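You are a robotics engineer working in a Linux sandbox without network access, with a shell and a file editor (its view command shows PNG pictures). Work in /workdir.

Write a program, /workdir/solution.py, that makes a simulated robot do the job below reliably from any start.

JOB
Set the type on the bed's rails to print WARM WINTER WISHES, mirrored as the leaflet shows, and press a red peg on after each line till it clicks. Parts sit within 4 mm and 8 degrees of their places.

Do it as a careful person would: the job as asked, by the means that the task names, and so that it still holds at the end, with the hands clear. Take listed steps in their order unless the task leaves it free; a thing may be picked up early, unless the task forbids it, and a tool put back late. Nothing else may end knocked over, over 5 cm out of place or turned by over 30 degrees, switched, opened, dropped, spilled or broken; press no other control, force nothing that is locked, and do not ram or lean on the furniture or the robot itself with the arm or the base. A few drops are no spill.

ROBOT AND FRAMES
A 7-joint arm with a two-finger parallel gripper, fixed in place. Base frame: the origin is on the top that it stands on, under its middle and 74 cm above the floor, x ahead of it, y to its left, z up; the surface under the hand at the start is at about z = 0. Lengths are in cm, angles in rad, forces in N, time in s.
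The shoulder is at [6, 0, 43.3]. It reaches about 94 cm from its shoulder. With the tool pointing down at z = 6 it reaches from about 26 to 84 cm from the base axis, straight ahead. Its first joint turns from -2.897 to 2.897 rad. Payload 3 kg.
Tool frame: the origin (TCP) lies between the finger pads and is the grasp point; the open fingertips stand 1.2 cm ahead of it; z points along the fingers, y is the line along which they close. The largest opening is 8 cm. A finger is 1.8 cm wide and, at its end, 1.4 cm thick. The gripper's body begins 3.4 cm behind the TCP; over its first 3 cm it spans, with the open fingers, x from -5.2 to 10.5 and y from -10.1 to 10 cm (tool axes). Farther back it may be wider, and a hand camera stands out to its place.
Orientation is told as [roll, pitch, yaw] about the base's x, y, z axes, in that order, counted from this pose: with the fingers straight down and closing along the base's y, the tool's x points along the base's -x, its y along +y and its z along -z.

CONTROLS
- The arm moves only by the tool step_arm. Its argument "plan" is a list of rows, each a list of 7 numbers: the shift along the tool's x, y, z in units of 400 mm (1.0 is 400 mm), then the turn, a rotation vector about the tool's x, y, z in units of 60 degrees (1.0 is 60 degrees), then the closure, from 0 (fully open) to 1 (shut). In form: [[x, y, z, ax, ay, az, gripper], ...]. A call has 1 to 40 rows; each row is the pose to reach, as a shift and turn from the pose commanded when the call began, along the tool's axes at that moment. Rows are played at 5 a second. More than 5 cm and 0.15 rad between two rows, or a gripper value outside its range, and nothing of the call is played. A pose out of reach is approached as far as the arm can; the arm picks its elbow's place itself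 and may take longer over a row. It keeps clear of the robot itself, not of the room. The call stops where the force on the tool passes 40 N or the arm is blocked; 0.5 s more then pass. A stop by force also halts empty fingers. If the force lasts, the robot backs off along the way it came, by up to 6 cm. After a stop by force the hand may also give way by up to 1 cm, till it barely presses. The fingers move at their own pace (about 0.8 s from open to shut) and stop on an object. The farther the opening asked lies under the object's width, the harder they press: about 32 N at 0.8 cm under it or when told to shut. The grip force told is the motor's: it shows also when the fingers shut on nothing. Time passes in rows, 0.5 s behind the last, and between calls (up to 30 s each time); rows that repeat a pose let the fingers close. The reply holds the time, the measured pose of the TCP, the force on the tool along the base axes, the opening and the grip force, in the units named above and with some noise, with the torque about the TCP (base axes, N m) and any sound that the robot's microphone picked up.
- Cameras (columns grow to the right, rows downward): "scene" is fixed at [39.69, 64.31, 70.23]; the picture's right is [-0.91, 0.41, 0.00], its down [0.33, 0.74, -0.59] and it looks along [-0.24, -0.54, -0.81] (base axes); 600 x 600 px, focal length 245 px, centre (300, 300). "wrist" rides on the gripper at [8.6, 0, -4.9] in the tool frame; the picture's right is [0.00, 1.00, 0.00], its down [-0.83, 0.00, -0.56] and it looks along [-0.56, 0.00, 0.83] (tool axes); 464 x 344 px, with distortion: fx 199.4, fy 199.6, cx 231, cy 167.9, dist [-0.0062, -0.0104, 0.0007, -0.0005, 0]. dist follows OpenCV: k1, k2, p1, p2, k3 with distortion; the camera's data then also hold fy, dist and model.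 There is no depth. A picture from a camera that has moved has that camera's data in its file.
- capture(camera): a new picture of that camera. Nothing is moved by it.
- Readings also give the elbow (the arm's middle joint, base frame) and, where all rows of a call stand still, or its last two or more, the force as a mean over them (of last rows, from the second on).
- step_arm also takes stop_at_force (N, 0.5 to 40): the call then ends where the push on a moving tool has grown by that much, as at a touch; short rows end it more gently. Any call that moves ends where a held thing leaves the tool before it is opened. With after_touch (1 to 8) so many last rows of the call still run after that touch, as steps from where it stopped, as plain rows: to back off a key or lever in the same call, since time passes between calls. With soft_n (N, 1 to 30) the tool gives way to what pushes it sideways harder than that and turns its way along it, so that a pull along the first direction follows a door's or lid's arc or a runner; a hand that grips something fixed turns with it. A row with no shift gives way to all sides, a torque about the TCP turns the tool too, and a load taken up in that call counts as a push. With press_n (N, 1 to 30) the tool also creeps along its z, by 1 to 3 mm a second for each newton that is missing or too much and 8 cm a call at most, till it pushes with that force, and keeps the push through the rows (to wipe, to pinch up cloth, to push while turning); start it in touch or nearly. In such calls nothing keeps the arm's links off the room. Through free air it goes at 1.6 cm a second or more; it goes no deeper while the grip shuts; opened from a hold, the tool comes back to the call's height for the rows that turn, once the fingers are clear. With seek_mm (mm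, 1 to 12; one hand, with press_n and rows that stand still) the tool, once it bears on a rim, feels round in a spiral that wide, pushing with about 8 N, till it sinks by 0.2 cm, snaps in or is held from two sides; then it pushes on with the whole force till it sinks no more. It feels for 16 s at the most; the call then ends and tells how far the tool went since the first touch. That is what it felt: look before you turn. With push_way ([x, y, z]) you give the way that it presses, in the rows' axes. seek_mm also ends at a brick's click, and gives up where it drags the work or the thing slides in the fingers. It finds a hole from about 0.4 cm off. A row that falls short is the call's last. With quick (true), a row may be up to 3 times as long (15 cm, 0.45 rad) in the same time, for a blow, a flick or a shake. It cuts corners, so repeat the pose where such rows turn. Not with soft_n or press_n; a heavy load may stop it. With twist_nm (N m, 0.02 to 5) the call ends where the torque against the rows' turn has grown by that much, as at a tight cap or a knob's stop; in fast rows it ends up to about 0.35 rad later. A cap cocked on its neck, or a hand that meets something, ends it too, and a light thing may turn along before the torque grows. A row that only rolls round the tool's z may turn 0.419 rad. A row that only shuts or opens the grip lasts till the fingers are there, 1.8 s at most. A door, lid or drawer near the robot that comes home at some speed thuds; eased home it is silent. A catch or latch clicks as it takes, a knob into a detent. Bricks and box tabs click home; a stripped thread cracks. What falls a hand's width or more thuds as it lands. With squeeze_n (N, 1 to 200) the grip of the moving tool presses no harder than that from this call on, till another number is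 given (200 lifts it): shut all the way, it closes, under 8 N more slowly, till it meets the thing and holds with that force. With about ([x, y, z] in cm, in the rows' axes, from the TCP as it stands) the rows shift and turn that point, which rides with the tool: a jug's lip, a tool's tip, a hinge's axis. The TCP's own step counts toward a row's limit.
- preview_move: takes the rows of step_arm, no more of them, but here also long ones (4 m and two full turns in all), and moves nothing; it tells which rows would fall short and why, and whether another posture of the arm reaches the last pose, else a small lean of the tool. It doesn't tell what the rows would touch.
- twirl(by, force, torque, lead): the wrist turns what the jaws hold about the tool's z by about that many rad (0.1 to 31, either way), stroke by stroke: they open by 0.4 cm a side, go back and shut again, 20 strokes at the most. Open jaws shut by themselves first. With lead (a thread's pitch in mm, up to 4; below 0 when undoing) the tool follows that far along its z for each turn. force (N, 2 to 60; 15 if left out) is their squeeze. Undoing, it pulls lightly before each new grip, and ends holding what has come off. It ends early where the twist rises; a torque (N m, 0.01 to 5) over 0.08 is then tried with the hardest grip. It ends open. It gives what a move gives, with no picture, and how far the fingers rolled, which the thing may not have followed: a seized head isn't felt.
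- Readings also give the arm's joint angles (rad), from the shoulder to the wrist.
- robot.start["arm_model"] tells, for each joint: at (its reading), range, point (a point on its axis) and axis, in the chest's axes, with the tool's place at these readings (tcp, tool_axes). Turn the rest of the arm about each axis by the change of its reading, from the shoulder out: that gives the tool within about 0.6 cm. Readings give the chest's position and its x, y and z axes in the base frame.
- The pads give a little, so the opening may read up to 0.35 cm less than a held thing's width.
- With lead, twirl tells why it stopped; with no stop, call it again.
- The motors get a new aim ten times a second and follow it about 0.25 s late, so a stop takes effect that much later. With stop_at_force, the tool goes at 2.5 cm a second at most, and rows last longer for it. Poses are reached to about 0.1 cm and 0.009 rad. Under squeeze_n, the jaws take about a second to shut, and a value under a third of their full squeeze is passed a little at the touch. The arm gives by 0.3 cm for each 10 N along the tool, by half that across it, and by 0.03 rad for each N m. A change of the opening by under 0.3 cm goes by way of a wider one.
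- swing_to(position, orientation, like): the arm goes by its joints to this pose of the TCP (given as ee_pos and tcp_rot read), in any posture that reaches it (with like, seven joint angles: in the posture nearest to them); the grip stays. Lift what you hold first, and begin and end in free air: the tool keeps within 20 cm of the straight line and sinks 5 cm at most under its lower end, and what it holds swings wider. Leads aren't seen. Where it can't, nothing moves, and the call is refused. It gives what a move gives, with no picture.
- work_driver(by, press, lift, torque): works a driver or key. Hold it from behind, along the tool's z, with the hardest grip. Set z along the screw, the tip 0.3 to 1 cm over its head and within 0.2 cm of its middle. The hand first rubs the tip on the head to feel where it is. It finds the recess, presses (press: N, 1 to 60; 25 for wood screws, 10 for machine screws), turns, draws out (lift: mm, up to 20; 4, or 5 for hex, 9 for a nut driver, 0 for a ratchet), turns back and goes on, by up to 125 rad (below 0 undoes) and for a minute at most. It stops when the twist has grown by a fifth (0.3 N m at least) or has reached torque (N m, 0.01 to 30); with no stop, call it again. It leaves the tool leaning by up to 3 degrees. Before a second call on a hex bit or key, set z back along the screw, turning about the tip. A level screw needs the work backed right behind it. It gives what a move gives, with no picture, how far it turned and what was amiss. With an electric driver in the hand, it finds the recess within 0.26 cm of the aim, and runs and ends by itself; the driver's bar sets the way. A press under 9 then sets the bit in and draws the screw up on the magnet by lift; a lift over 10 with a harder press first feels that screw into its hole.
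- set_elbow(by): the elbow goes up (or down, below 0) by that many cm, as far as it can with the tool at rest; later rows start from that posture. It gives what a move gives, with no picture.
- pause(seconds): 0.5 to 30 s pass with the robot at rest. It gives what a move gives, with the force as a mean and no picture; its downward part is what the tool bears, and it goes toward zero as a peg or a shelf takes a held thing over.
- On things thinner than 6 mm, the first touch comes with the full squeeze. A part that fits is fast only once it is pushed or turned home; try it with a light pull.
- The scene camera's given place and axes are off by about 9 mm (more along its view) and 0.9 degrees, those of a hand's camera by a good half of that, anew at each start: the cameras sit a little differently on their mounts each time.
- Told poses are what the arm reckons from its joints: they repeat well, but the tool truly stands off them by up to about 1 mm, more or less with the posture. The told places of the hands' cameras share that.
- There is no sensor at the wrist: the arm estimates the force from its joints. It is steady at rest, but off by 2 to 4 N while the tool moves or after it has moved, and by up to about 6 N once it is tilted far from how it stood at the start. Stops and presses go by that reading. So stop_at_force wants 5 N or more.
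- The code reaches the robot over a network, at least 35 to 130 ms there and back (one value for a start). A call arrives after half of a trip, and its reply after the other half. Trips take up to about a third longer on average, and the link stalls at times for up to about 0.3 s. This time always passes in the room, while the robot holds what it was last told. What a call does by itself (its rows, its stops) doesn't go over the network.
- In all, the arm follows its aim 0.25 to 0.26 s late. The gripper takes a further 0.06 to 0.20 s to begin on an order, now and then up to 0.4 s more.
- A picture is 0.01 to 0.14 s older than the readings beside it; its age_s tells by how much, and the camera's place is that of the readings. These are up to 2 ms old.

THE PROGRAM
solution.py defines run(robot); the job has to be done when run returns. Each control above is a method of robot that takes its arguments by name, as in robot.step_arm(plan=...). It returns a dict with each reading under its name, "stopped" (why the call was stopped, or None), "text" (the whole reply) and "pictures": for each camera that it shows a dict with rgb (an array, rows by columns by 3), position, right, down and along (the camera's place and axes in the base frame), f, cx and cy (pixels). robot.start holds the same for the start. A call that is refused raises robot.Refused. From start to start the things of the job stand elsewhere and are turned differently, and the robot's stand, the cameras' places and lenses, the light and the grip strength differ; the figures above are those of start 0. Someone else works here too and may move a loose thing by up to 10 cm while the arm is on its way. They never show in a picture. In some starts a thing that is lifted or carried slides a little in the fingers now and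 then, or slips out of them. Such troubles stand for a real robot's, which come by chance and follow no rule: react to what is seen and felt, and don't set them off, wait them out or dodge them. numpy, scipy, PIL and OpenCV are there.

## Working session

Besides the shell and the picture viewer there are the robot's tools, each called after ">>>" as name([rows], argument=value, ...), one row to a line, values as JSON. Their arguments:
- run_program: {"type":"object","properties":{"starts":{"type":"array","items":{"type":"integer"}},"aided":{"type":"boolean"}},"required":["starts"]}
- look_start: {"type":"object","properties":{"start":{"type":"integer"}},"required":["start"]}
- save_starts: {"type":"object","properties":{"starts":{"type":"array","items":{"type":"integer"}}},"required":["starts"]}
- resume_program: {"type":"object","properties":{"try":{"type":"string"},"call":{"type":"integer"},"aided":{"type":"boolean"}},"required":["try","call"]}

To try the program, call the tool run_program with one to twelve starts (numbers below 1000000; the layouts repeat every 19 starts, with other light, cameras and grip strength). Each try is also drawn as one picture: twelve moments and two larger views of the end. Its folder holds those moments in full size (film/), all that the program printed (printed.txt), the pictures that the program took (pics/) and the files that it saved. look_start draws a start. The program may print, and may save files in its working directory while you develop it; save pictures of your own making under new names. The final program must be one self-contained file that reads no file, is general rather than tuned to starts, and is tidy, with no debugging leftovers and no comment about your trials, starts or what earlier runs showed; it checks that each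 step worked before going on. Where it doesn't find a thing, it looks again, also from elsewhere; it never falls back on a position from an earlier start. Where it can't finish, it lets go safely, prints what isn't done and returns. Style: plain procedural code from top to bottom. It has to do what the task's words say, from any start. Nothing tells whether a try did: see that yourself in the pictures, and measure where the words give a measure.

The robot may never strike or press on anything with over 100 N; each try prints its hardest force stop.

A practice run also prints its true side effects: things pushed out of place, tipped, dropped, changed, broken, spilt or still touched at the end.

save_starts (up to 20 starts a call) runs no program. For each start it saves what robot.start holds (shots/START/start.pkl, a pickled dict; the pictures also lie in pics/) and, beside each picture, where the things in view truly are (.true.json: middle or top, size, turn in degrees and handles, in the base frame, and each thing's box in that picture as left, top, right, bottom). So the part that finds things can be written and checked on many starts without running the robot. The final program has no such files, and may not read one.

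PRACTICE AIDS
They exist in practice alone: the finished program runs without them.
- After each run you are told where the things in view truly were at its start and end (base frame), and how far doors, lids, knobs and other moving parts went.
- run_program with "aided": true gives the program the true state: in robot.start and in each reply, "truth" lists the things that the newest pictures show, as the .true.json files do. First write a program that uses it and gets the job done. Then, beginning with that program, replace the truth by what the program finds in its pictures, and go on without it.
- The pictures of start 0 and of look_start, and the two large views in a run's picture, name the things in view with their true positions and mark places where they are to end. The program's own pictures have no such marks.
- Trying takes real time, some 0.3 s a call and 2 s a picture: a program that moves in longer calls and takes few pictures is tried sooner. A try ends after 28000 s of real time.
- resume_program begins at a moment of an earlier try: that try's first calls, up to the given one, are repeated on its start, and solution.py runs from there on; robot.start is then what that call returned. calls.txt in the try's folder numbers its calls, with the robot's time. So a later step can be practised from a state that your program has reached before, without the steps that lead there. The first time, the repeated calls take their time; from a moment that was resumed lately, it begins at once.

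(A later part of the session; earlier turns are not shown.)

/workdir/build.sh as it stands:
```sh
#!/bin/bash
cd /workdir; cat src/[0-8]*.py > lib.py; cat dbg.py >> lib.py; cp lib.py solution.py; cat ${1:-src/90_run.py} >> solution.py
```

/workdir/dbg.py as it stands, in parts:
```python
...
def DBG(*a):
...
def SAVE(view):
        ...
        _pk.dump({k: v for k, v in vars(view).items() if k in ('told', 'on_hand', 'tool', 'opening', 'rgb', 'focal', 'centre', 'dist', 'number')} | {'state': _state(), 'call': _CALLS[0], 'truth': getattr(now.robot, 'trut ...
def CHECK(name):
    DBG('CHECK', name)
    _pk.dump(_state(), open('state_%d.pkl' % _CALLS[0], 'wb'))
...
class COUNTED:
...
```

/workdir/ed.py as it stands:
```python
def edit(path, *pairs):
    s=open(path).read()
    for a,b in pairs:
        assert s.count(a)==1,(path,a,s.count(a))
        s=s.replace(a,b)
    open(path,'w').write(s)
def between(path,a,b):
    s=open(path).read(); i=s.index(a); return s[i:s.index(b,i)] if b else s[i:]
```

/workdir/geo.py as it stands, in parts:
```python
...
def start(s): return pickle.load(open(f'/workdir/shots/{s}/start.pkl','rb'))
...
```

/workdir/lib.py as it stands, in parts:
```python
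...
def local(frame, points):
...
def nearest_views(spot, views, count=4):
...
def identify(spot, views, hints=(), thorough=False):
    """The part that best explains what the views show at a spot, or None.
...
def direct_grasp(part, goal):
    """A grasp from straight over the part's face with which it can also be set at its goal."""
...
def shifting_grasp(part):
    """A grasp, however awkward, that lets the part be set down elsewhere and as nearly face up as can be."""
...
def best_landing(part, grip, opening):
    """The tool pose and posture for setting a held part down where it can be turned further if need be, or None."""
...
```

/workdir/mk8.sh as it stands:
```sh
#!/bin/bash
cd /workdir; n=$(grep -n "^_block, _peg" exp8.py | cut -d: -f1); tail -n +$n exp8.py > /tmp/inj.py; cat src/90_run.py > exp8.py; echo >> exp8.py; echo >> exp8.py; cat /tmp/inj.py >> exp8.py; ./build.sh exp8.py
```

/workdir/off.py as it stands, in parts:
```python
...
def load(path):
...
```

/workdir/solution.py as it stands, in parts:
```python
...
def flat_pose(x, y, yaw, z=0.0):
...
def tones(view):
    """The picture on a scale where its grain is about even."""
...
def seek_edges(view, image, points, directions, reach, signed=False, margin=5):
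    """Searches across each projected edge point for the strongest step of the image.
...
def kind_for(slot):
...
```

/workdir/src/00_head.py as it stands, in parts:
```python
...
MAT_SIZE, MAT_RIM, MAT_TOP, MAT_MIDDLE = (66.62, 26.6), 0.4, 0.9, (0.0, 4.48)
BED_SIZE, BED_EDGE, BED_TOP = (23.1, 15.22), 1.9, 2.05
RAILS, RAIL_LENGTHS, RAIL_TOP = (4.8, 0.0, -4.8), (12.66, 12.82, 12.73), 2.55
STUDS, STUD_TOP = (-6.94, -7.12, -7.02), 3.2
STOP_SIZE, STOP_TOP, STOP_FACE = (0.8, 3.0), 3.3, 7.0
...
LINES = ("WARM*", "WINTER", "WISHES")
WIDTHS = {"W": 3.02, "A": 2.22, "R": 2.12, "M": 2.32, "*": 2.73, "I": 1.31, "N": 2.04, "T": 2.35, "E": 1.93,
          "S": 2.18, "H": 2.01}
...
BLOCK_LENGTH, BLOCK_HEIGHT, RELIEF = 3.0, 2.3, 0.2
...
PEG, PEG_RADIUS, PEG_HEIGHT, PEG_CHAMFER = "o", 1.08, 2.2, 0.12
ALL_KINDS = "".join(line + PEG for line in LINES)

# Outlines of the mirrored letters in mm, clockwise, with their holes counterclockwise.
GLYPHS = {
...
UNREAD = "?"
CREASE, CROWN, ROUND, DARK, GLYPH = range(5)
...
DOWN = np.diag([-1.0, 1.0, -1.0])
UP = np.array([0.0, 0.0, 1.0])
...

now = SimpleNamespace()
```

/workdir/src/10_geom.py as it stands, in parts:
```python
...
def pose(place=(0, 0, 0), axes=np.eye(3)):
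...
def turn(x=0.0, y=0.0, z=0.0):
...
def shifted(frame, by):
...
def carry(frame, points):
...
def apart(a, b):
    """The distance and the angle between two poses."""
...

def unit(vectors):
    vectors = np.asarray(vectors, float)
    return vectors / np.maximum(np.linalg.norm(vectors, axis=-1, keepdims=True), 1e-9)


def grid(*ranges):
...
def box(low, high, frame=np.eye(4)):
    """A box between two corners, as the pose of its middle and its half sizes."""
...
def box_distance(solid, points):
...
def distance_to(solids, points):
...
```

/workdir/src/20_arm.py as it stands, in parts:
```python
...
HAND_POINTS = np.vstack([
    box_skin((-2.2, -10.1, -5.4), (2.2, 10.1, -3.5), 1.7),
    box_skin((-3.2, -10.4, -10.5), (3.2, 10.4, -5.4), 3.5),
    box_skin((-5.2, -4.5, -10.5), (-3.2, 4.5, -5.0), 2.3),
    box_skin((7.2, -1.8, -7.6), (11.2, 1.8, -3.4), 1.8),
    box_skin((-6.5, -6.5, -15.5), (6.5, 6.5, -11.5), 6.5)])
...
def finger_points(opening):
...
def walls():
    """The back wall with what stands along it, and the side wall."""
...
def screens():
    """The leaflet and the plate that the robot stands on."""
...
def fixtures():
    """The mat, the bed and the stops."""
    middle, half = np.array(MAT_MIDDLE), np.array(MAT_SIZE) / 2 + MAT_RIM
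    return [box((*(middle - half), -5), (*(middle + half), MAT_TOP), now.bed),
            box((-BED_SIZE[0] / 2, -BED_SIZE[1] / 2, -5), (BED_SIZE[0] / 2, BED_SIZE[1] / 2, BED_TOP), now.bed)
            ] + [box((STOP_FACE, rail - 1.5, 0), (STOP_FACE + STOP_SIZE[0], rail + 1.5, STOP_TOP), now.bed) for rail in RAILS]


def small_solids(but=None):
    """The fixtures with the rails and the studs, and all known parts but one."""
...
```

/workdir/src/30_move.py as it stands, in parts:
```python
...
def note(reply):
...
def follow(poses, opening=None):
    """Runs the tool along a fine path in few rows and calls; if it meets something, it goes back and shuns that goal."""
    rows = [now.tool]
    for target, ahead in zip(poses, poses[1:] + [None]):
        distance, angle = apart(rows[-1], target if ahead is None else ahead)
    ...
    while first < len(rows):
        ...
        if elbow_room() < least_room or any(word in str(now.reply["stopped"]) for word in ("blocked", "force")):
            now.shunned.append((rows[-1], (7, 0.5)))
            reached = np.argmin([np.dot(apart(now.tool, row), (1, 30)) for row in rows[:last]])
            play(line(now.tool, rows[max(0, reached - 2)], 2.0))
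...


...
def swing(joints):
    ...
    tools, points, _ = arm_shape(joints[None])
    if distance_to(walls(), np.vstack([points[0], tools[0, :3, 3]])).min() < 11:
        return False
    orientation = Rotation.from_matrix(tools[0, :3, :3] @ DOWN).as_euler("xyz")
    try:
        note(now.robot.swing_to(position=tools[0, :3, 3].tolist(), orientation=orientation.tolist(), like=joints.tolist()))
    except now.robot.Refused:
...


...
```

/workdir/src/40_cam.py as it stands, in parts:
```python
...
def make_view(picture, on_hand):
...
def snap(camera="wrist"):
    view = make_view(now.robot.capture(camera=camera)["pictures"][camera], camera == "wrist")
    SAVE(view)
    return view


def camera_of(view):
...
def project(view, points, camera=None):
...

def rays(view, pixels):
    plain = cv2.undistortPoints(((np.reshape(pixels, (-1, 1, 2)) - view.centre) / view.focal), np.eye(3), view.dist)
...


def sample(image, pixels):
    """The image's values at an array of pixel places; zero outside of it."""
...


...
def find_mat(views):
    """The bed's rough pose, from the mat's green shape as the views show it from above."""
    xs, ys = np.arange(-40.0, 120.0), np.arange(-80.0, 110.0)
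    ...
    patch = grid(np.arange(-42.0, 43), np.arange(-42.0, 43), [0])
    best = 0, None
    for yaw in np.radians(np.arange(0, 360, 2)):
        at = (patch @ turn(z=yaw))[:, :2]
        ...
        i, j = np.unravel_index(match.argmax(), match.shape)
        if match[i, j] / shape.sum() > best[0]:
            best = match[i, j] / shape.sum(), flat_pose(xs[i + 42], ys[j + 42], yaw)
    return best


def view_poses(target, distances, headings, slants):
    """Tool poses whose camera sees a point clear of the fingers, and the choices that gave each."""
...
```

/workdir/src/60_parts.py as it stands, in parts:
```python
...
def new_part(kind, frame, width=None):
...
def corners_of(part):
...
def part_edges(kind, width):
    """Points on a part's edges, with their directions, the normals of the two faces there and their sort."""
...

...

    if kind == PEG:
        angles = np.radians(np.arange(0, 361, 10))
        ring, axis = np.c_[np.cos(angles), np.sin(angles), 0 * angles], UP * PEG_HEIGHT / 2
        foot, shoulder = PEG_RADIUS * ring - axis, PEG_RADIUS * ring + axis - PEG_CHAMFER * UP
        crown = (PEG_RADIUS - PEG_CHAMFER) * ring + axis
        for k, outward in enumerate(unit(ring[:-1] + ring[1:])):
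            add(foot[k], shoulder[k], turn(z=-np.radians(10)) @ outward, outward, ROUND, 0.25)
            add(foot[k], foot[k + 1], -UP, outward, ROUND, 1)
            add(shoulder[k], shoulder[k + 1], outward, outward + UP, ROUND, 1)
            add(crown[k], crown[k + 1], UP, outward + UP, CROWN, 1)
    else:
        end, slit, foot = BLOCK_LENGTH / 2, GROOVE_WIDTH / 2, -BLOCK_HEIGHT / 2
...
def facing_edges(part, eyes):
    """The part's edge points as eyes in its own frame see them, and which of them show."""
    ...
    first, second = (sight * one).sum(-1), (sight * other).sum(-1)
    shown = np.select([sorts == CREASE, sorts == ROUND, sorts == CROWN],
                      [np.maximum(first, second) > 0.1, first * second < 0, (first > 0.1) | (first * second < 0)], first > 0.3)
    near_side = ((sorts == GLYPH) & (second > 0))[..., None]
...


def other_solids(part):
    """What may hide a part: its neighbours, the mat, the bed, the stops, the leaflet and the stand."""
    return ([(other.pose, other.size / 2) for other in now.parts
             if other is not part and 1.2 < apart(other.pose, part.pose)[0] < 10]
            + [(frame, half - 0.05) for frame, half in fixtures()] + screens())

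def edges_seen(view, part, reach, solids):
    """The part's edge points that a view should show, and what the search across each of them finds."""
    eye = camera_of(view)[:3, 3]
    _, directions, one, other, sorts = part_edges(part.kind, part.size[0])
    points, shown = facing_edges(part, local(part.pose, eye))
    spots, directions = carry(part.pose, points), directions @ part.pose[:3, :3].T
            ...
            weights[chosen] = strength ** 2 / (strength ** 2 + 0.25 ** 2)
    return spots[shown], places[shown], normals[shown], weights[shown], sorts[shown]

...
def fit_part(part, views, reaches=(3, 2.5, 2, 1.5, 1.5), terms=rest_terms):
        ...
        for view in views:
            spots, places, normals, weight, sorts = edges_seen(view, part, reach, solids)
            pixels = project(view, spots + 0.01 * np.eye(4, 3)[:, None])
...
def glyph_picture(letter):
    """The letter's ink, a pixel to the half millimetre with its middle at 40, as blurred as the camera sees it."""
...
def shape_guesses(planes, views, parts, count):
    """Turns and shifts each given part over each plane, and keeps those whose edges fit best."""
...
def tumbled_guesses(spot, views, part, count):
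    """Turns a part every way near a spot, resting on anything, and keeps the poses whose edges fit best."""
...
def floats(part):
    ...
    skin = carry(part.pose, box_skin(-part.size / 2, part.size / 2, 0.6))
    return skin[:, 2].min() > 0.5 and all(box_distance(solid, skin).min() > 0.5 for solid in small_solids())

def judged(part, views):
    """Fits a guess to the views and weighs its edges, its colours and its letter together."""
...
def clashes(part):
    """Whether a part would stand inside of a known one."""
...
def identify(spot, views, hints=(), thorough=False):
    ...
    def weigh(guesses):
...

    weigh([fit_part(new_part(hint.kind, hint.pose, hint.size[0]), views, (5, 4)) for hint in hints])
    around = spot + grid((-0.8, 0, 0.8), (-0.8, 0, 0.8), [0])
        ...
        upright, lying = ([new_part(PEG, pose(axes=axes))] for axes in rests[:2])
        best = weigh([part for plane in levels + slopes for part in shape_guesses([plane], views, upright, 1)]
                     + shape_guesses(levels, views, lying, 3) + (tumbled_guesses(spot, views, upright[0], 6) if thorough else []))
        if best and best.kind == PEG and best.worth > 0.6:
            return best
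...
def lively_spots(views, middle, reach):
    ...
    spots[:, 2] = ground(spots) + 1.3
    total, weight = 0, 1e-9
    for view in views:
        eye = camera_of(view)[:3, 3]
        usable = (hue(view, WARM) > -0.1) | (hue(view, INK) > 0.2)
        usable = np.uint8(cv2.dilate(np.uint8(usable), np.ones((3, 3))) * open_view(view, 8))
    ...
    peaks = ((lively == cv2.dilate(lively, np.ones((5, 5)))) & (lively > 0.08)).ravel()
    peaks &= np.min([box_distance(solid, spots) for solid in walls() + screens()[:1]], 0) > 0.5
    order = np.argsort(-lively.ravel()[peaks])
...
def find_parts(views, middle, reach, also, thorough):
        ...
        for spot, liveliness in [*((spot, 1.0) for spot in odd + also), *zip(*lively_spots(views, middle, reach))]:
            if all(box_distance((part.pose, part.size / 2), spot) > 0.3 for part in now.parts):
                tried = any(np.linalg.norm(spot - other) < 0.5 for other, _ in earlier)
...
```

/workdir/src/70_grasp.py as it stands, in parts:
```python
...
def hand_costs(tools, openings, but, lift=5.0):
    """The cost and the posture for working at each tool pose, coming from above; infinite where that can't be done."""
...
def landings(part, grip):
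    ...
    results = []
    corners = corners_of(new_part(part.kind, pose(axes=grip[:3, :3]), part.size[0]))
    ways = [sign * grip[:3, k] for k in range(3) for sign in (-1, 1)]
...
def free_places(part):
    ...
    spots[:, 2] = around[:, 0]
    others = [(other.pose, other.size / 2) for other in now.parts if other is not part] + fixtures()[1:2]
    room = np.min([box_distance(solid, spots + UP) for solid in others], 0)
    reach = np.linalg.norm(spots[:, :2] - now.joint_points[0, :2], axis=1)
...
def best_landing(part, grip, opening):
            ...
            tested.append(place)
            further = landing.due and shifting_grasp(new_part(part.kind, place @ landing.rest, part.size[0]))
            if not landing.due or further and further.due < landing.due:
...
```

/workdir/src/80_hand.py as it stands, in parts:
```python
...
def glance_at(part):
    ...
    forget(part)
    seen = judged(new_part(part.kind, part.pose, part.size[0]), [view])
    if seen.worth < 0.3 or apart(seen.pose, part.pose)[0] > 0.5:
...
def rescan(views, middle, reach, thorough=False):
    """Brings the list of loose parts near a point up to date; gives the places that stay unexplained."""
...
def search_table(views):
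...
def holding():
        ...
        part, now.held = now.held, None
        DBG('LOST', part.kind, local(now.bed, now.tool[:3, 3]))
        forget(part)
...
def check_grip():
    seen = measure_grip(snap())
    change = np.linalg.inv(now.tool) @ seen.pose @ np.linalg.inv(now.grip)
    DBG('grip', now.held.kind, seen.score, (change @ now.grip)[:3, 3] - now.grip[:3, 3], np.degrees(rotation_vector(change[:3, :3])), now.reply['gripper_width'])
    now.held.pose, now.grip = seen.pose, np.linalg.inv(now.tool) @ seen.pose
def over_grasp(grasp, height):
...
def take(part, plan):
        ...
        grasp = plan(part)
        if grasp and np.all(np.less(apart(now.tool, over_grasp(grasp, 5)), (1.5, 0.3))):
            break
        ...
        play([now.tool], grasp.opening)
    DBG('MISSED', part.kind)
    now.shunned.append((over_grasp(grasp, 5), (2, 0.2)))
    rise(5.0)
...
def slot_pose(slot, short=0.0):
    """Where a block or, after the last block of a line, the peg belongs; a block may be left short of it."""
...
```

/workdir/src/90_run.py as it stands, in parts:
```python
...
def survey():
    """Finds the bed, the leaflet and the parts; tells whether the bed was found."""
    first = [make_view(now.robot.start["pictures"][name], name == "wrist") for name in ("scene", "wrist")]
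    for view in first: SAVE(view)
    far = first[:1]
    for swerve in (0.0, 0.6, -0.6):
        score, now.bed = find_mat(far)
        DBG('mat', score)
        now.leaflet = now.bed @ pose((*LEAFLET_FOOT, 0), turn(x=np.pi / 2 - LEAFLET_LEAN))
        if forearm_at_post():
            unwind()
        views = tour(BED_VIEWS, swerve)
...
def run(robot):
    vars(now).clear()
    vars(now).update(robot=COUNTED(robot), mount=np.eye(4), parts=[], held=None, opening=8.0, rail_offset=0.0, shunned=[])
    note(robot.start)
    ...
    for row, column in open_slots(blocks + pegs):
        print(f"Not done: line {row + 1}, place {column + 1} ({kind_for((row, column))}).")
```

View /workdir/a.png

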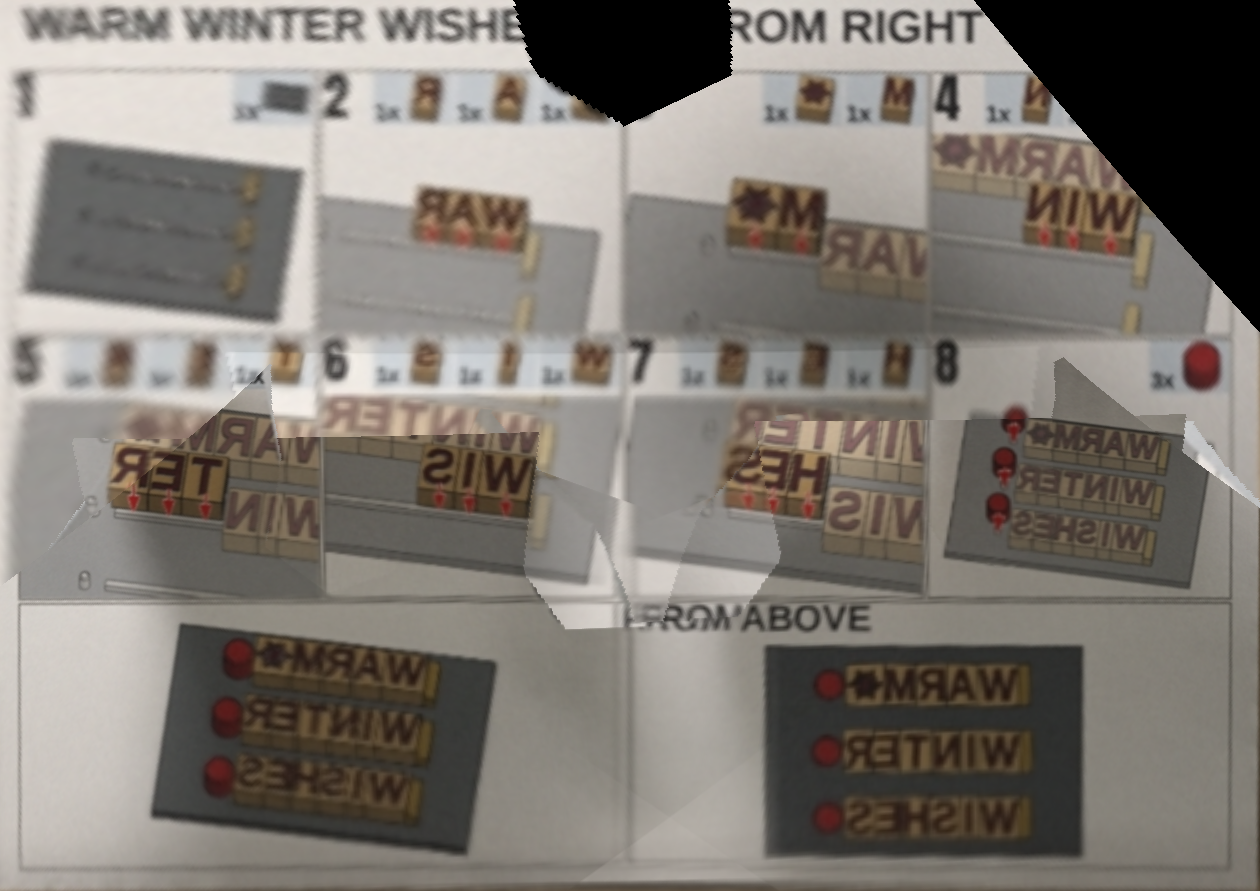

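```bash
cd /workdir && python3 - <<'E'
from ed import *
edit('src/60_parts.py', ("    total, weight = 0, 1e-9\n    for view in views:\n        eye = camera_of(view)[:3, 3]\n        usable = (hue", "    total, weight = np.zeros(len(spots)), 1e-9\n    for view in views:\n        eye = camera_of(view)[:3, 3]\n        usable = (hue"))
edit('src/90_run.py', ('''        print(f"Not done: line {row + 1}, place {column + 1} ({kind_for((row, column))}).")''',
'''        kind = kind_for((row, column))
        print(f"Not done: line {row + 1}, place {column + 1} ({NAMES.get(kind, kind)})."''' + ')'),
('''    first = [make_view(now.robot.start["pictures"][name], name == "wrist") for name in ("scene", "wrist")]
    for view in first: SAVE(view)
    far = first[:1]
''','''    far = [make_view(now.robot.start["pictures"]["scene"], False)]
    SAVE(far[0]); SAVE(make_view(now.robot.start["pictures"]["wrist"], True))
'''),
('''        score, now.bed = find_mat(far)
        DBG('mat', score)
''','''        now.bed = find_mat(far)
        if now.bed is None:
            far = [snap("scene")]
            continue
'''))
edit('src/40_cam.py', ('''    best = 0, None
    for yaw in np.radians(np.arange(0, 360, 2)):''','''    best, bed = 0, None
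    for yaw in np.radians(np.arange(0, 360, 2)):'''),
('''        if match[i, j] / shape.sum() > best[0]:
            best = match[i, j] / shape.sum(), flat_pose(xs[i + 42], ys[j + 42], yaw)
    return best''','''        if match[i, j] / shape.sum() > best:
            best, bed = match[i, j] / shape.sum(), flat_pose(xs[i + 42], ys[j + 42], yaw)
    DBG('mat', best)
    return bed'''),
('''"""The bed's rough pose, from the mat's green shape as the views show it from above."""''','''"""The bed's rough pose, from the mat's green shape as the views show it from above, or None."""'''),
('''    view = make_view(now.robot.capture(camera=camera)["pictures"][camera], camera == "wrist")
    SAVE(view)
    return view''','''    return SAVED(make_view(now.robot.capture(camera=camera)["pictures"][camera], camera == "wrist"))'''))
edit('src/00_head.py', ('ALL_KINDS = "".join(line + PEG for line in LINES)\n','ALL_KINDS = "".join(line + PEG for line in LINES)\nNAMES = {"*": "snowflake", PEG: "red peg"}\n'))
edit('dbg.py', ('def CHECK(name):','def SAVED(view):\n    SAVE(view); return view\ndef CHECK(name):'))
E
cat > final.py <<'E'
import glob, re, ast
text = ''.join(open(f).read() for f in sorted(glob.glob('/workdir/src/*.py')))
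text = '\n'.join(l for l in text.split('\n') if not re.match(r'\s*(DBG|CHECK|SAVE)\(', l))
text = text.replace('COUNTED(robot)', 'robot')
text = re.sub(r'SAVED\((.*)\)\n', r'\1\n', text)
assert not re.search('DBG|SAVE|CHECK|COUNTED', text)
tree = ast.parse(text)
open('/workdir/solution.py', 'w').write(text)
used = [n.id for n in ast.walk(tree) if isinstance(n, ast.Name) and isinstance(n.ctx, ast.Load)]
top = [n.name for n in tree.body if isinstance(n, ast.FunctionDef)] + [m.id for n in tree.body if isinstance(n, ast.Assign) for t in n.targets for m in ast.walk(t) if isinstance(m, ast.Name)]
print('unused top', [t for t in top if t not in used])
for f in ast.walk(tree):
    if isinstance(f, ast.FunctionDef):
        loads = {n.id for n in ast.walk(f) if isinstance(n, ast.Name) and isinstance(n.ctx, ast.Load)}
        stores = {n.id for n in ast.walk(f) if isinstance(n, ast.Name) and isinstance(n.ctx, ast.Store)} | {a.arg for a in f.args.args}
        if stores - loads - {'_'}: print('unused', f.name, stores - loads - {'_'})
        if stores & set(top): print('shadows', f.name, stores & set(top))
lens = [len(l) for l in text.split('\n')]
print(len(lens), 'lines;', sum(n > 120 for n in lens), 'over 120; max', max(lens))
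E
python3 final.py && python3 -c "import solution"
```

```text
unused top ['rays', 'run']
unused edges_seen {'one', 'other'}
unused fit_part {'sorts'}
unused check_grip {'change'}
2016 lines; 39 over 120; max 140
```

```bash
cd /workdir && python3 - <<'E'
from ed import *
s=open('src/40_cam.py').read()
a=s.index('def rays('); b=s.index('def sample(')
open('dbg.py','a').write('\n'+s[a:b])
open('src/40_cam.py','w').write(s[:a]+s[b:])
edit('src/60_parts.py', ("    _, directions, one, other, sorts = part_edges(part.kind, part.size[0])\n    points, shown = facing_edges(part, local(part.pose, eye))","    _, directions, _, _, sorts = part_edges(part.kind, part.size[0])\n    points, shown = facing_edges(part, local(part.pose, eye))"),
("    return spots[shown], places[shown], normals[shown], weights[shown], sorts[shown]","    return spots[shown], places[shown], normals[shown], weights[shown]"),
("spots, places, normals, weight, sorts = edges_seen(","spots, places, normals, weight = edges_seen("))
edit('src/80_hand.py', ("""    change = np.linalg.inv(now.tool) @ seen.pose @ np.linalg.inv(now.grip)
    DBG('grip',""","""    DBG('pre', change := np.linalg.inv(now.tool) @ seen.pose @ np.linalg.inv(now.grip)) if 0 else (change := np.linalg.inv(now.tool) @ seen.pose @ np.linalg.inv(now.grip))
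    DBG('grip',"""))
E
python3 final.py; for f in src/*.py; do awk -v f=$f 'length>120 && $0 !~ /^ *DBG/ {print f":"FNR": "$0}' $f; done
```

```text
unused top ['run']
2010 lines; 39 over 120; max 140
src/20_arm.py:108:             ] + [box((STOP_FACE, rail - 1.5, 0), (STOP_FACE + STOP_SIZE[0], rail + 1.5, STOP_TOP), now.bed) for rail in RAILS]
src/20_arm.py:115:     studs = [box((stud - 0.3, rail - 0.3, 0), (stud + 0.3, rail + 0.3, STUD_TOP), now.bed) for stud, rail in zip(STUDS, RAILS)]
src/30_move.py:56:     """Runs the tool along a fine path in few rows and calls; if it meets something, it goes back and shuns that goal."""
src/30_move.py:82:     return np.array([3.0 * sum(np.all(np.less(apart(tool, goal), near)) for goal, near in now.shunned) for tool in tools])
src/30_move.py:128:         allowed = [room[end] + 0.25 * np.linalg.norm(checked[:, :3, 3] - checked[end, :3, 3], axis=1) for end in (0, -1)]
src/30_move.py:145:         note(now.robot.swing_to(position=tools[0, :3, 3].tolist(), orientation=orientation.tolist(), like=joints.tolist()))
src/40_cam.py:95:     tools, choices = view_poses(target, distance + np.array([0, 4, 9, 15]), headings, slant + np.arange(-0.5, 0.6, 0.25))
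src/60_parts.py:6:     size = (2 * PEG_RADIUS, 2 * PEG_RADIUS, PEG_HEIGHT) if kind == PEG else (width or WIDTHS[kind], BLOCK_LENGTH, BLOCK_HEIGHT)
src/60_parts.py:100:                       [np.maximum(first, second) > 0.1, first * second < 0, (first > 0.1) | (first * second < 0)], first > 0.3)
src/60_parts.py:130:             places[chosen], normals[chosen], strength = seek_edges(view, image, spots[chosen], directions[chosen], reach, bool(mix))
src/60_parts.py:227:     bank = np.array([sample(glyph_picture(letter), cells @ turn(z=angle)[:2, :2] * 2.5 + 40) for letter, angle in choices])
src/60_parts.py:255:                                          and np.all(np.less(apart(other.pose, part.pose), (0.6, 0.35))) for other in kept):
src/60_parts.py:270:     """For a part at each pose moved by each shift: how much edge the view shows along its edges, and how much it should."""
src/60_parts.py:276:     along = unit(project(view, spots + 0.05 * part_edges(part.kind, part.size[0])[1][order] @ turned) - project(view, spots))
src/60_parts.py:279:     pixels = np.float32(project(view, spots) - project(view, middle)) * growth + np.float32(project(view, middle + shifts))[:, None, None]
src/60_parts.py:293:         frames = np.array([plane @ flat_pose(0, 0, yaw, height) @ part.pose for yaw in np.radians(np.arange(0, 360, 12))])
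src/60_parts.py:296:         guesses += [(match[:, k].max(), new_part(part.kind, shifted(frames[k], shifts[match[:, k].argmax()]), part.size[0]))
src/60_parts.py:321:     poses = np.array([shifted(frames[k], shifts[j]) for j, k in zip(*np.unravel_index(best, match.shape))]).reshape(-1, 4, 4)
src/60_parts.py:323:     guesses = [(score, new_part(part.kind, frame, part.size[0])) for score, frame, gap in zip(match.flat[best], poses, gaps)
src/60_parts.py:375:             core, rim = (sample(tones(view), project(view, middle + scale * ring @ part.pose[:3, :3].T))[:, 0] for scale in (0.15, 0.6))
src/60_parts.py:436:     return any(box_distance((other.pose, other.size / 2), inner).min() < -0.25 for other in now.parts if other is not part)
src/60_parts.py:452:         tried.extend(part for part in (judged(guess, views) for guess in guesses if not clashes(guess)) if not clashes(part))
src/60_parts.py:465:                      + shape_guesses(levels, views, lying, 3) + (tumbled_guesses(spot, views, upright[0], 6) if thorough else []))
src/60_parts.py:471:     leans = [levels[0] @ pose(UP * 1.7, turn(z=heading) @ turn(y=0.4)) @ pose(UP * 1.1) for heading in np.arange(8) * np.pi / 4]
src/60_parts.py:493:         for part in now.parts + [new_part("W", now.bed @ pose((STOP_FACE + 0.4, rail, BED_TOP + 0.3)), 0.8) for rail in RAILS]:
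src/60_parts.py:517:     known = [corners_of(part) for part in now.parts] + [carry(frame, grid(*zip(-half, half))) for frame, half in fixtures()[2:]]
src/60_parts.py:529:     odd = gaussian_filter(np.reshape(possible * fresh / np.maximum(count, 1) * (count > 1), (len(xs), len(ys), -1)), 1.5).ravel()
src/70_grasp.py:22:     tool = pose(middle + offset - axes[:, 2] * np.clip(-corners[:, 2].min() - 0.25 - 0.6 * abs(np.sin(2 * lean)), 0.3, 1.2), axes)
src/70_grasp.py:65:     neighbours = [(other.pose, other.size / 2) for other in now.parts if other is not part and apart(other.pose, part.pose)[0] < 4]
src/70_grasp.py:75:             best = SimpleNamespace(**vars(grasps[k]), total=costs[k], opening=grasps[k].span + slack, posture=postures[k])
src/70_grasp.py:93:         costs, _ = hand_costs([goal @ pose(UP * 0.1) @ np.linalg.inv(grasp.grip) for grasp in grasps], grasps[0].width, part, 3.0)
src/70_grasp.py:119:                 sink = max(0, 0.5 - carry(tool, HAND_POINTS)[:, 2].min(), 0.16 - carry(tool, finger_points(4.0))[:, 2].min())
src/70_grasp.py:121:                     results.append(SimpleNamespace(tool=shifted(tool, sink * UP), rest=pose(height * UP, level @ grip[:3, :3]),
src/70_grasp.py:153:     costs = 0.02 * np.linalg.norm(spots - part.pose[:3, 3], axis=1) + 0.1 * np.clip(np.abs(reach - 48) - 8, 0, 50) + np.clip(6 - room, 0, 9)
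src/70_grasp.py:170:     costs += [landing.cost + place_cost for landing, _, place_cost in choices] + 0.25 * np.abs(postures - now.joints).max(1)
src/70_grasp.py:175:         if len(tested) < 6 and landing.due == choices[order[0]][0].due and all(apart(place, other)[1] > 0.6 for other in tested):
src/80_hand.py:140:     frames = np.array([pose(middle, turn(*ways[:, 1] * angle) @ part.pose[:3, :3]) for angle in np.arange(-0.6, 0.61, 0.05)])
src/80_hand.py:144:     guesses = [new_part(part.kind, shifted(frames[k], shifts[match[:, k].argmax()]), part.size[0]) for k in np.argsort(-match.max(0))[:10]]
src/80_hand.py:435:         """The cost of bringing a part straight to the slot; infinite while it or other parts have to be shifted first."""
src/90_run.py:32:     vars(now).update(robot=COUNTED(robot), mount=np.eye(4), parts=[], held=None, opening=8.0, rail_offset=0.0, shunned=[])
```

```bash
cd /workdir && cp -r src old/src_031 && python3 - <<'E'
from ed import *
import re, glob
# helpers
edit('src/10_geom.py', ('''def unit(vectors):''','''def alike(a, b, distance, angle):
    """Whether two poses lie within a distance and an angle of each other."""
    return np.all(np.less(apart(a, b), (distance, angle)))


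def unit(vectors):'''))
edit('src/20_arm.py',
('''    return [box((*(middle - half), -5), (*(middle + half), MAT_TOP), now.bed),
            box((-BED_SIZE[0] / 2, -BED_SIZE[1] / 2, -5), (BED_SIZE[0] / 2, BED_SIZE[1] / 2, BED_TOP), now.bed)
            ] + [box((STOP_FACE, rail - 1.5, 0), (STOP_FACE + STOP_SIZE[0], rail + 1.5, STOP_TOP), now.bed) for rail in RAILS]
''','''    mat = box((*(middle - half), -5), (*(middle + half), MAT_TOP), now.bed)
    bed = box((-BED_SIZE[0] / 2, -BED_SIZE[1] / 2, -5), (BED_SIZE[0] / 2, BED_SIZE[1] / 2, BED_TOP), now.bed)
    return [mat, bed] + [box((STOP_FACE, rail - 1.5, 0), (STOP_FACE + STOP_SIZE[0], rail + 1.5, STOP_TOP), now.bed)
                         for rail in RAILS]


def solid_of(part):
    return part.pose, part.size / 2
'''),
('''    studs = [box((stud - 0.3, rail - 0.3, 0), (stud + 0.3, rail + 0.3, STUD_TOP), now.bed) for stud, rail in zip(STUDS, RAILS)]
    return fixtures() + rails + studs + [(part.pose, part.size / 2) for part in now.parts
                                         if part is not but and part is not now.held]''',
'''    studs = [box((stud - 0.3, rail - 0.3, 0), (stud + 0.3, rail + 0.3, STUD_TOP), now.bed)
             for stud, rail in zip(STUDS, RAILS)]
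    parts = [solid_of(part) for part in now.parts if part is not but and part is not now.held]
    return fixtures() + rails + studs + parts'''))
edit('src/30_move.py',
('"""Runs the tool along a fine path in few rows and calls; if it meets something, it goes back and shuns that goal."""','"""Runs the tool along a fine path in few calls; if it meets something, it goes back and shuns that goal."""'),
('np.array([3.0 * sum(np.all(np.less(apart(tool, goal), near)) for goal, near in now.shunned) for tool in tools])','np.array([3.0 * sum(alike(tool, goal, *near) for goal, near in now.shunned) for tool in tools])'),
('''        allowed = [room[end] + 0.25 * np.linalg.norm(checked[:, :3, 3] - checked[end, :3, 3], axis=1) for end in (0, -1)]''',
'''        places = checked[:, :3, 3]
        allowed = [room[end] + 0.25 * np.linalg.norm(places - places[end], axis=1) for end in (0, -1)]'''),
('''    if distance_to(walls(), np.vstack([points[0], tools[0, :3, 3]])).min() < 11:
        return False
    orientation = Rotation.from_matrix(tools[0, :3, :3] @ DOWN).as_euler("xyz")
    try:
        note(now.robot.swing_to(position=tools[0, :3, 3].tolist(), orientation=orientation.tolist(), like=joints.tolist()))''',
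'''    place, angles = tools[0, :3, 3], Rotation.from_matrix(tools[0, :3, :3] @ DOWN).as_euler("xyz")
    if distance_to(walls(), np.vstack([points[0], place])).min() < 11:
        return False
    try:
        note(now.robot.swing_to(position=place.tolist(), orientation=angles.tolist(), like=joints.tolist()))'''))
edit('src/40_cam.py',
('''    tools, choices = view_poses(target, distance + np.array([0, 4, 9, 15]), headings, slant + np.arange(-0.5, 0.6, 0.25))''',
'''    distances, slants = distance + np.array([0, 4, 9, 15]), slant + np.arange(-0.5, 0.6, 0.25)
    tools, choices = view_poses(target, distances, headings, slants)'''))
edit('src/60_parts.py',
('''    size = (2 * PEG_RADIUS, 2 * PEG_RADIUS, PEG_HEIGHT) if kind == PEG else (width or WIDTHS[kind], BLOCK_LENGTH, BLOCK_HEIGHT)
    return SimpleNamespace(kind=kind, pose=frame, size=np.array(size), read=0.0, slot=None, tries=0, examined=False,
                           views=[])
''','''    if kind == PEG:
        size = np.array([2 * PEG_RADIUS, 2 * PEG_RADIUS, PEG_HEIGHT])
    else:
        size = np.array([width or WIDTHS[kind], BLOCK_LENGTH, BLOCK_HEIGHT])
    return SimpleNamespace(kind=kind, pose=frame, size=size, read=0.0, slot=None, tries=0, examined=False, views=[])


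def copy_at(part, frame):
    """A fresh part of the same kind and size at a pose."""
    return new_part(part.kind, frame, part.size[0])
'''),
('''    shown = np.select([sorts == CREASE, sorts == ROUND, sorts == CROWN],
                      [np.maximum(first, second) > 0.1, first * second < 0, (first > 0.1) | (first * second < 0)], first > 0.3)''',
'''    contour = first * second < 0
    shown = np.select([sorts == CREASE, sorts == ROUND, sorts == CROWN],
                      [np.maximum(first, second) > 0.1, contour, (first > 0.1) | contour], first > 0.3)'''),
('''            places[chosen], normals[chosen], strength = seek_edges(view, image, spots[chosen], directions[chosen], reach, bool(mix))''',
'''            places[chosen], normals[chosen], strength = seek_edges(view, image, spots[chosen], directions[chosen],
                                                                   reach, signed=bool(mix))'''),
('''    bank = np.array([sample(glyph_picture(letter), cells @ turn(z=angle)[:2, :2] * 2.5 + 40) for letter, angle in choices])''',
'''    bank = np.array([sample(glyph_picture(letter), cells @ turn(z=angle)[:2, :2] * 2.5 + 40)
                     for letter, angle in choices])'''),
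('np.all(np.less(apart(other.pose, part.pose), (0.6, 0.35))) for other in kept','alike(other.pose, part.pose, 0.6, 0.35) for other in kept'),
('"""For a part at each pose moved by each shift: how much edge the view shows along its edges, and how much it should."""','"""For a part at each pose moved by each shift: how much of its edges the view shows, and how much it should."""'),
('''    along = unit(project(view, spots + 0.05 * part_edges(part.kind, part.size[0])[1][order] @ turned) - project(view, spots))''',
'''    directions = part_edges(part.kind, part.size[0])[1][order] @ turned
    along = unit(project(view, spots + 0.05 * directions) - project(view, spots))'''),
('''    pixels = np.float32(project(view, spots) - project(view, middle)) * growth + np.float32(project(view, middle + shifts))[:, None, None]''',
'''    pixels = np.float32(project(view, spots) - project(view, middle)) * growth
    pixels += np.float32(project(view, middle + shifts))[:, None, None]'''),
('''        frames = np.array([plane @ flat_pose(0, 0, yaw, height) @ part.pose for yaw in np.radians(np.arange(0, 360, 12))])''',
'''        frames = np.array([plane @ flat_pose(0, 0, yaw, height) @ part.pose
                           for yaw in np.radians(np.arange(0, 360, 12))])'''),
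('new_part(part.kind, shifted(frames[k], shifts[match[:, k].argmax()]), part.size[0]))','copy_at(part, shifted(frames[k], shifts[match[:, k].argmax()])))'),
('''    poses = np.array([shifted(frames[k], shifts[j]) for j, k in zip(*np.unravel_index(best, match.shape))]).reshape(-1, 4, 4)''',
'''    poses = np.reshape([shifted(frames[k], shifts[j]) for j, k in zip(*np.divmod(best, len(frames)))], (-1, 4, 4))'''),
('(score, new_part(part.kind, frame, part.size[0])) for','(score, copy_at(part, frame)) for'),
('''            core, rim = (sample(tones(view), project(view, middle + scale * ring @ part.pose[:3, :3].T))[:, 0] for scale in (0.15, 0.6))''',
'''            core, rim = (sample(tones(view), project(view, middle + scale * ring @ part.pose[:3, :3].T))[:, 0]
                         for scale in (0.15, 0.6))'''),
('box_distance((other.pose, other.size / 2), inner)','box_distance(solid_of(other), inner)'),
('''        tried.extend(part for part in (judged(guess, views) for guess in guesses if not clashes(guess)) if not clashes(part))''',
'''        fitted = [judged(guess, views) for guess in guesses if not clashes(guess)]
        tried.extend(part for part in fitted if not clashes(part))'''),
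('''        best = weigh([part for plane in levels + slopes for part in shape_guesses([plane], views, upright, 1)]
                     + shape_guesses(levels, views, lying, 3) + (tumbled_guesses(spot, views, upright[0], 6) if thorough else []))''',
'''        best = weigh([part for plane in levels + slopes for part in shape_guesses([plane], views, upright, 1)]
                     + shape_guesses(levels, views, lying, 3)
                     + (tumbled_guesses(spot, views, upright[0], 6) if thorough else []))'''),
('''    leans = [levels[0] @ pose(UP * 1.7, turn(z=heading) @ turn(y=0.4)) @ pose(UP * 1.1) for heading in np.arange(8) * np.pi / 4]''',
'''    leans = [levels[0] @ pose(UP * 1.7, turn(z=heading) @ turn(y=0.4)) @ pose(UP * 1.1)
             for heading in np.arange(8) * np.pi / 4]'''),
('''    total, weight = np.zeros(len(spots)), 1e-9
''','''    stops = [new_part(UNREAD, now.bed @ pose((STOP_FACE + 0.4, rail, BED_TOP + 0.3)), 0.8) for rail in RAILS]
    total, weight = np.zeros(len(spots)), 1e-9
'''),
('''        for part in now.parts + [new_part("W", now.bed @ pose((STOP_FACE + 0.4, rail, BED_TOP + 0.3)), 0.8) for rail in RAILS]:''','''        for part in now.parts + stops:'''),
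('''    known = [corners_of(part) for part in now.parts] + [carry(frame, grid(*zip(-half, half))) for frame, half in fixtures()[2:]]''',
'''    known = [corners_of(part) for part in now.parts]
    known += [carry(frame, grid(*zip(-half, half))) for frame, half in fixtures()[2:]]'''),
('''    odd = gaussian_filter(np.reshape(possible * fresh / np.maximum(count, 1) * (count > 1), (len(xs), len(ys), -1)), 1.5).ravel()''',
'''    odd = np.reshape(possible * fresh / np.maximum(count, 1) * (count > 1), (len(xs), len(ys), -1))
    odd = gaussian_filter(odd, 1.5).ravel()'''),
('new_part(hint.kind, hint.pose, hint.size[0])','copy_at(hint, hint.pose)'),
('np.min([box_distance(solid, spots) for solid in walls() + screens()[:1]], 0) > 0.5','distance_to(walls() + screens()[:1], spots) > 0.5'),
('box_distance((part.pose, part.size / 2), spot)','box_distance(solid_of(part), spot)'),
('''    return ([(other.pose, other.size / 2) for other in now.parts
             if other is not part and 1.2 < apart(other.pose, part.pose)[0] < 10]''','''    return ([solid_of(other) for other in now.parts if other is not part and 1.2 < apart(other.pose, part.pose)[0] < 10]'''),
('return skin[:, 2].min() > 0.5 and all(box_distance(solid, skin).min() > 0.5 for solid in small_solids())','return skin[:, 2].min() > 0.5 and distance_to(small_solids(), skin).min() > 0.5'))
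edit('src/70_grasp.py',
('''    tool = pose(middle + offset - axes[:, 2] * np.clip(-corners[:, 2].min() - 0.25 - 0.6 * abs(np.sin(2 * lean)), 0.3, 1.2), axes)''',
'''    back = np.clip(-corners[:, 2].min() - 0.25 - 0.6 * abs(np.sin(2 * lean)), 0.3, 1.2)
    tool = pose(middle + offset - back * axes[:, 2], axes)'''),
('neighbours = [(other.pose, other.size / 2) for other','neighbours = [solid_of(other) for other'),
('''            best = SimpleNamespace(**vars(grasps[k]), total=costs[k], opening=grasps[k].span + slack, posture=postures[k])''',
'''            best = SimpleNamespace(**vars(grasps[k]), total=costs[k], opening=grasps[k].span + slack,
                                   posture=postures[k])'''),
('''        costs, _ = hand_costs([goal @ pose(UP * 0.1) @ np.linalg.inv(grasp.grip) for grasp in grasps], grasps[0].width, part, 3.0)''',
'''        tools = [goal @ pose(UP * 0.1) @ np.linalg.inv(grasp.grip) for grasp in grasps]
        costs, _ = hand_costs(tools, grasps[0].width, part, 3.0)'''),
('''                sink = max(0, 0.5 - carry(tool, HAND_POINTS)[:, 2].min(), 0.16 - carry(tool, finger_points(4.0))[:, 2].min())
                if sink < 0.7 and axes[2, 2] < -0.55:
                    results.append(SimpleNamespace(tool=shifted(tool, sink * UP), rest=pose(height * UP, level @ grip[:3, :3]),
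                                                   due=due, cost=0.5 * abs(lean) + 2.5 * tilt + 5 * sink + 5 * due))''',
'''                hand_gap, finger_gap = (carry(tool, points)[:, 2].min() for points in (HAND_POINTS, finger_points(4.0)))
                sink = max(0, 0.5 - hand_gap, 0.16 - finger_gap)
                if sink < 0.7 and axes[2, 2] < -0.55:
                    results.append(SimpleNamespace(
                        tool=shifted(tool, sink * UP), rest=pose(height * UP, level @ grip[:3, :3]), due=due,
                        cost=0.5 * abs(lean) + 2.5 * tilt + 5 * sink + 5 * due))'''),
('corners_of(new_part(part.kind, pose(axes=grip[:3, :3]), part.size[0]))','corners_of(copy_at(part, pose(axes=grip[:3, :3])))'),
('''    others = [(other.pose, other.size / 2) for other in now.parts if other is not part] + fixtures()[1:2]
    room = np.min([box_distance(solid, spots + UP) for solid in others], 0)''',
'''    room = distance_to([solid_of(other) for other in now.parts if other is not part] + fixtures()[1:2], spots + UP)'''),
('''    costs = 0.02 * np.linalg.norm(spots - part.pose[:3, 3], axis=1) + 0.1 * np.clip(np.abs(reach - 48) - 8, 0, 50) + np.clip(6 - room, 0, 9)''',
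'''    costs = 0.02 * np.linalg.norm(spots - part.pose[:3, 3], axis=1)
    costs += 0.1 * np.clip(np.abs(reach - 48) - 8, 0, 50) + np.clip(6 - room, 0, 9)'''),
('''    costs += [landing.cost + place_cost for landing, _, place_cost in choices] + 0.25 * np.abs(postures - now.joints).max(1)''',
'''    costs += [landing.cost + place_cost for landing, _, place_cost in choices]
    costs += 0.25 * np.abs(postures - now.joints).max(1)'''),
('''        if len(tested) < 6 and landing.due == choices[order[0]][0].due and all(apart(place, other)[1] > 0.6 for other in tested):''',
'''        as_good = landing.due == choices[order[0]][0].due
        if as_good and len(tested) < 6 and all(apart(place, other)[1] > 0.6 for other in tested):'''),
('new_part(part.kind, place @ landing.rest, part.size[0])','copy_at(part, place @ landing.rest)'))
s=open('src/80_hand.py').read()
s=s.replace('new_part(part.kind, part.pose, part.size[0])','copy_at(part, part.pose)')
open('src/80_hand.py','w').write(s)
edit('src/80_hand.py',
('''    frames = np.array([pose(middle, turn(*ways[:, 1] * angle) @ part.pose[:3, :3]) for angle in np.arange(-0.6, 0.61, 0.05)])''',
'''    frames = np.array([pose(middle, turn(*ways[:, 1] * angle) @ part.pose[:3, :3])
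                       for angle in np.arange(-0.6, 0.61, 0.05)])'''),
('new_part(part.kind, shifted(frames[k], shifts[match[:, k].argmax()]), part.size[0]) for k','copy_at(part, shifted(frames[k], shifts[match[:, k].argmax()])) for k'),
('np.all(np.less(apart(now.tool, over_grasp(grasp, 5)), (1.5, 0.3)))','alike(now.tool, over_grasp(grasp, 5), 1.5, 0.3)'),
('"""The cost of bringing a part straight to the slot; infinite while it or other parts have to be shifted first."""','"""The cost of bringing a part straight to the slot; infinite while it or others must be shifted first."""'))
edit('src/90_run.py',
('''    vars(now).update(robot=COUNTED(robot), mount=np.eye(4), parts=[], held=None, opening=8.0, rail_offset=0.0, shunned=[])''',
'''    vars(now).update(robot=COUNTED(robot), mount=np.eye(4), parts=[], held=None, opening=8.0, rail_offset=0.0,
                     shunned=[], doubts=[])'''))
edit('src/00_head.py', ('now = SimpleNamespace()','# What is known at the moment: the robot\'s last reply, the bed, the camera\'s mount, the parts and the one in the hand.\nnow = SimpleNamespace()'))
E
python3 final.py; awk 'length>120 {print FNR": "$0}' solution.py; python3 -c "import solution"; sed -n 1,30p solution.py | head -5; tail -45 solution.py
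```

```text
unused top ['run']
2052 lines; 0 over 120; max 120
"""Sets WARM WINTER WISHES in wooden type on the bed's rails and pegs each line.

Lengths are in cm and angles in rad. A pose is a 4 x 4 matrix in the base frame.
The bed's frame lies on the table under the bed's middle, with x along the rails
toward the brass stops and y toward the leaflet. A block's frame lies in its middle,


# ---------------------------------------------------------------- the job

def survey():
    """Finds the bed, the leaflet and the parts; tells whether the bed was found."""
    far = [make_view(now.robot.start["pictures"]["scene"], False)]
    for swerve in (0.0, 0.6, -0.6):
        now.bed = find_mat(far)
        if now.bed is None:
            far = [snap("scene")]
            continue
        now.leaflet = now.bed @ pose((*LEAFLET_FOOT, 0), turn(x=np.pi / 2 - LEAFLET_LEAN))
        if forearm_at_post():
            unwind()
        views = tour(BED_VIEWS, swerve)
        if views and calibrate(views):
            views += tour(TABLE_VIEWS)
            calibrate(views)
            find_leaflet(views)
            learn_wood(views)
            search_table(views)
            return True
        now.mount = np.eye(4)
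        far = views + [snap("scene")]
    return False


def run(robot):
    vars(now).clear()
    vars(now).update(robot=robot, mount=np.eye(4), parts=[], held=None, opening=8.0, rail_offset=0.0,
                     shunned=[], doubts=[])
    note(robot.start)
    read_arm_model(robot.start)
    blocks = [(row, column) for row, letters in enumerate(LINES) for column in range(len(letters))]
    pegs = [(row, len(letters)) for row, letters in enumerate(LINES)]
    if survey():
        if complete(blocks):
            complete(blocks + pegs)
        tour(BED_VIEWS[:1])
    else:
        print("The hand could not get a close look at the bed.")
    for row, column in open_slots(blocks + pegs):
        kind = kind_for((row, column))
        print(f"Not done: line {row + 1}, place {column + 1} ({NAMES.get(kind, kind)}).")
```

```bash
cd /workdir && export OMP_NUM_THREADS=1 OPENBLAS_NUM_THREADS=1 && python3 - <<'E'
from ed import *
edit('src/80_hand.py', ('''        DBG('LOST', part.kind''','''        print("A part slipped out of the fingers; looking for it.")
        DBG('LOST', part.kind'''),
('''    DBG('MISSED', part.kind)
''','''    print("The fingers missed a part; looking at it again.")
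    DBG('MISSED', part.kind)
'''))
edit('src/30_move.py', ('''            now.shunned.append((rows[-1], (7, 0.5)))
''','''            print("The arm's way is blocked; going back.")
            now.shunned.append((rows[-1], (7, 0.5)))
'''))
E
./build.sh; cat old/src_028/[0-8]*.py dbg.py > libold.py
cat > t49.py <<'E'
import pickle,sys,importlib,numpy as np,time
from types import SimpleNamespace
L=importlib.import_module(sys.argv[1]); now=L.now; L.DBG=lambda *a:None
out=[]
for run in ('031_start263','031_start103'):
    f=open('runs/%s/views.pkl'%run,'rb'); vs=[pickle.load(f) for _ in range(22)]
    vars(now).update(vs[-1]['state']); now.parts=[]; now.held=None
    views=[SimpleNamespace(**d,maps={}) for d in vs[2:18]]
    L.search_table(views)
    for p in now.parts:
        g=L.shifting_grasp(p) if p.kind in '?o' else L.direct_grasp(p,L.slot_pose((0,2)))
        out.append(np.r_[p.pose.ravel(),p.worth,g.total if g else -1])
        if g and p.kind=='?': out[-1][-1]+=L.best_landing(p,g.grip,4.0)[0].sum()
    p=now.parts.pop(); q=L.identify(p.pose[:3,3],views,[],True); out.append(np.r_[q.pose.ravel(),q.worth,0])
    t=L.tumbled_guesses(p.pose[:3,3],L.nearest_views(p.pose[:3,3],views),L.new_part('?',np.eye(4),2.2),4); out+= [np.r_[q.pose.ravel(),q.score,0] for q in t]
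if sys.argv[1]=='lib': print(L.rescan([],now.parts[0].pose[:3,3],(5,5),True), len(now.parts))
np.save(sys.argv[1]+'_reg.npy',np.array(out))
E
(python3 t49.py lib & python3 t49.py libold; wait); python3 -c "
import numpy as np
a,b=np.load('lib_reg.npy'),np.load('libold_reg.npy'); print(a.shape,b.shape,np.abs(a-b).max())"
```

```text
[] 19
(49, 18) (49, 18) 0.0
```

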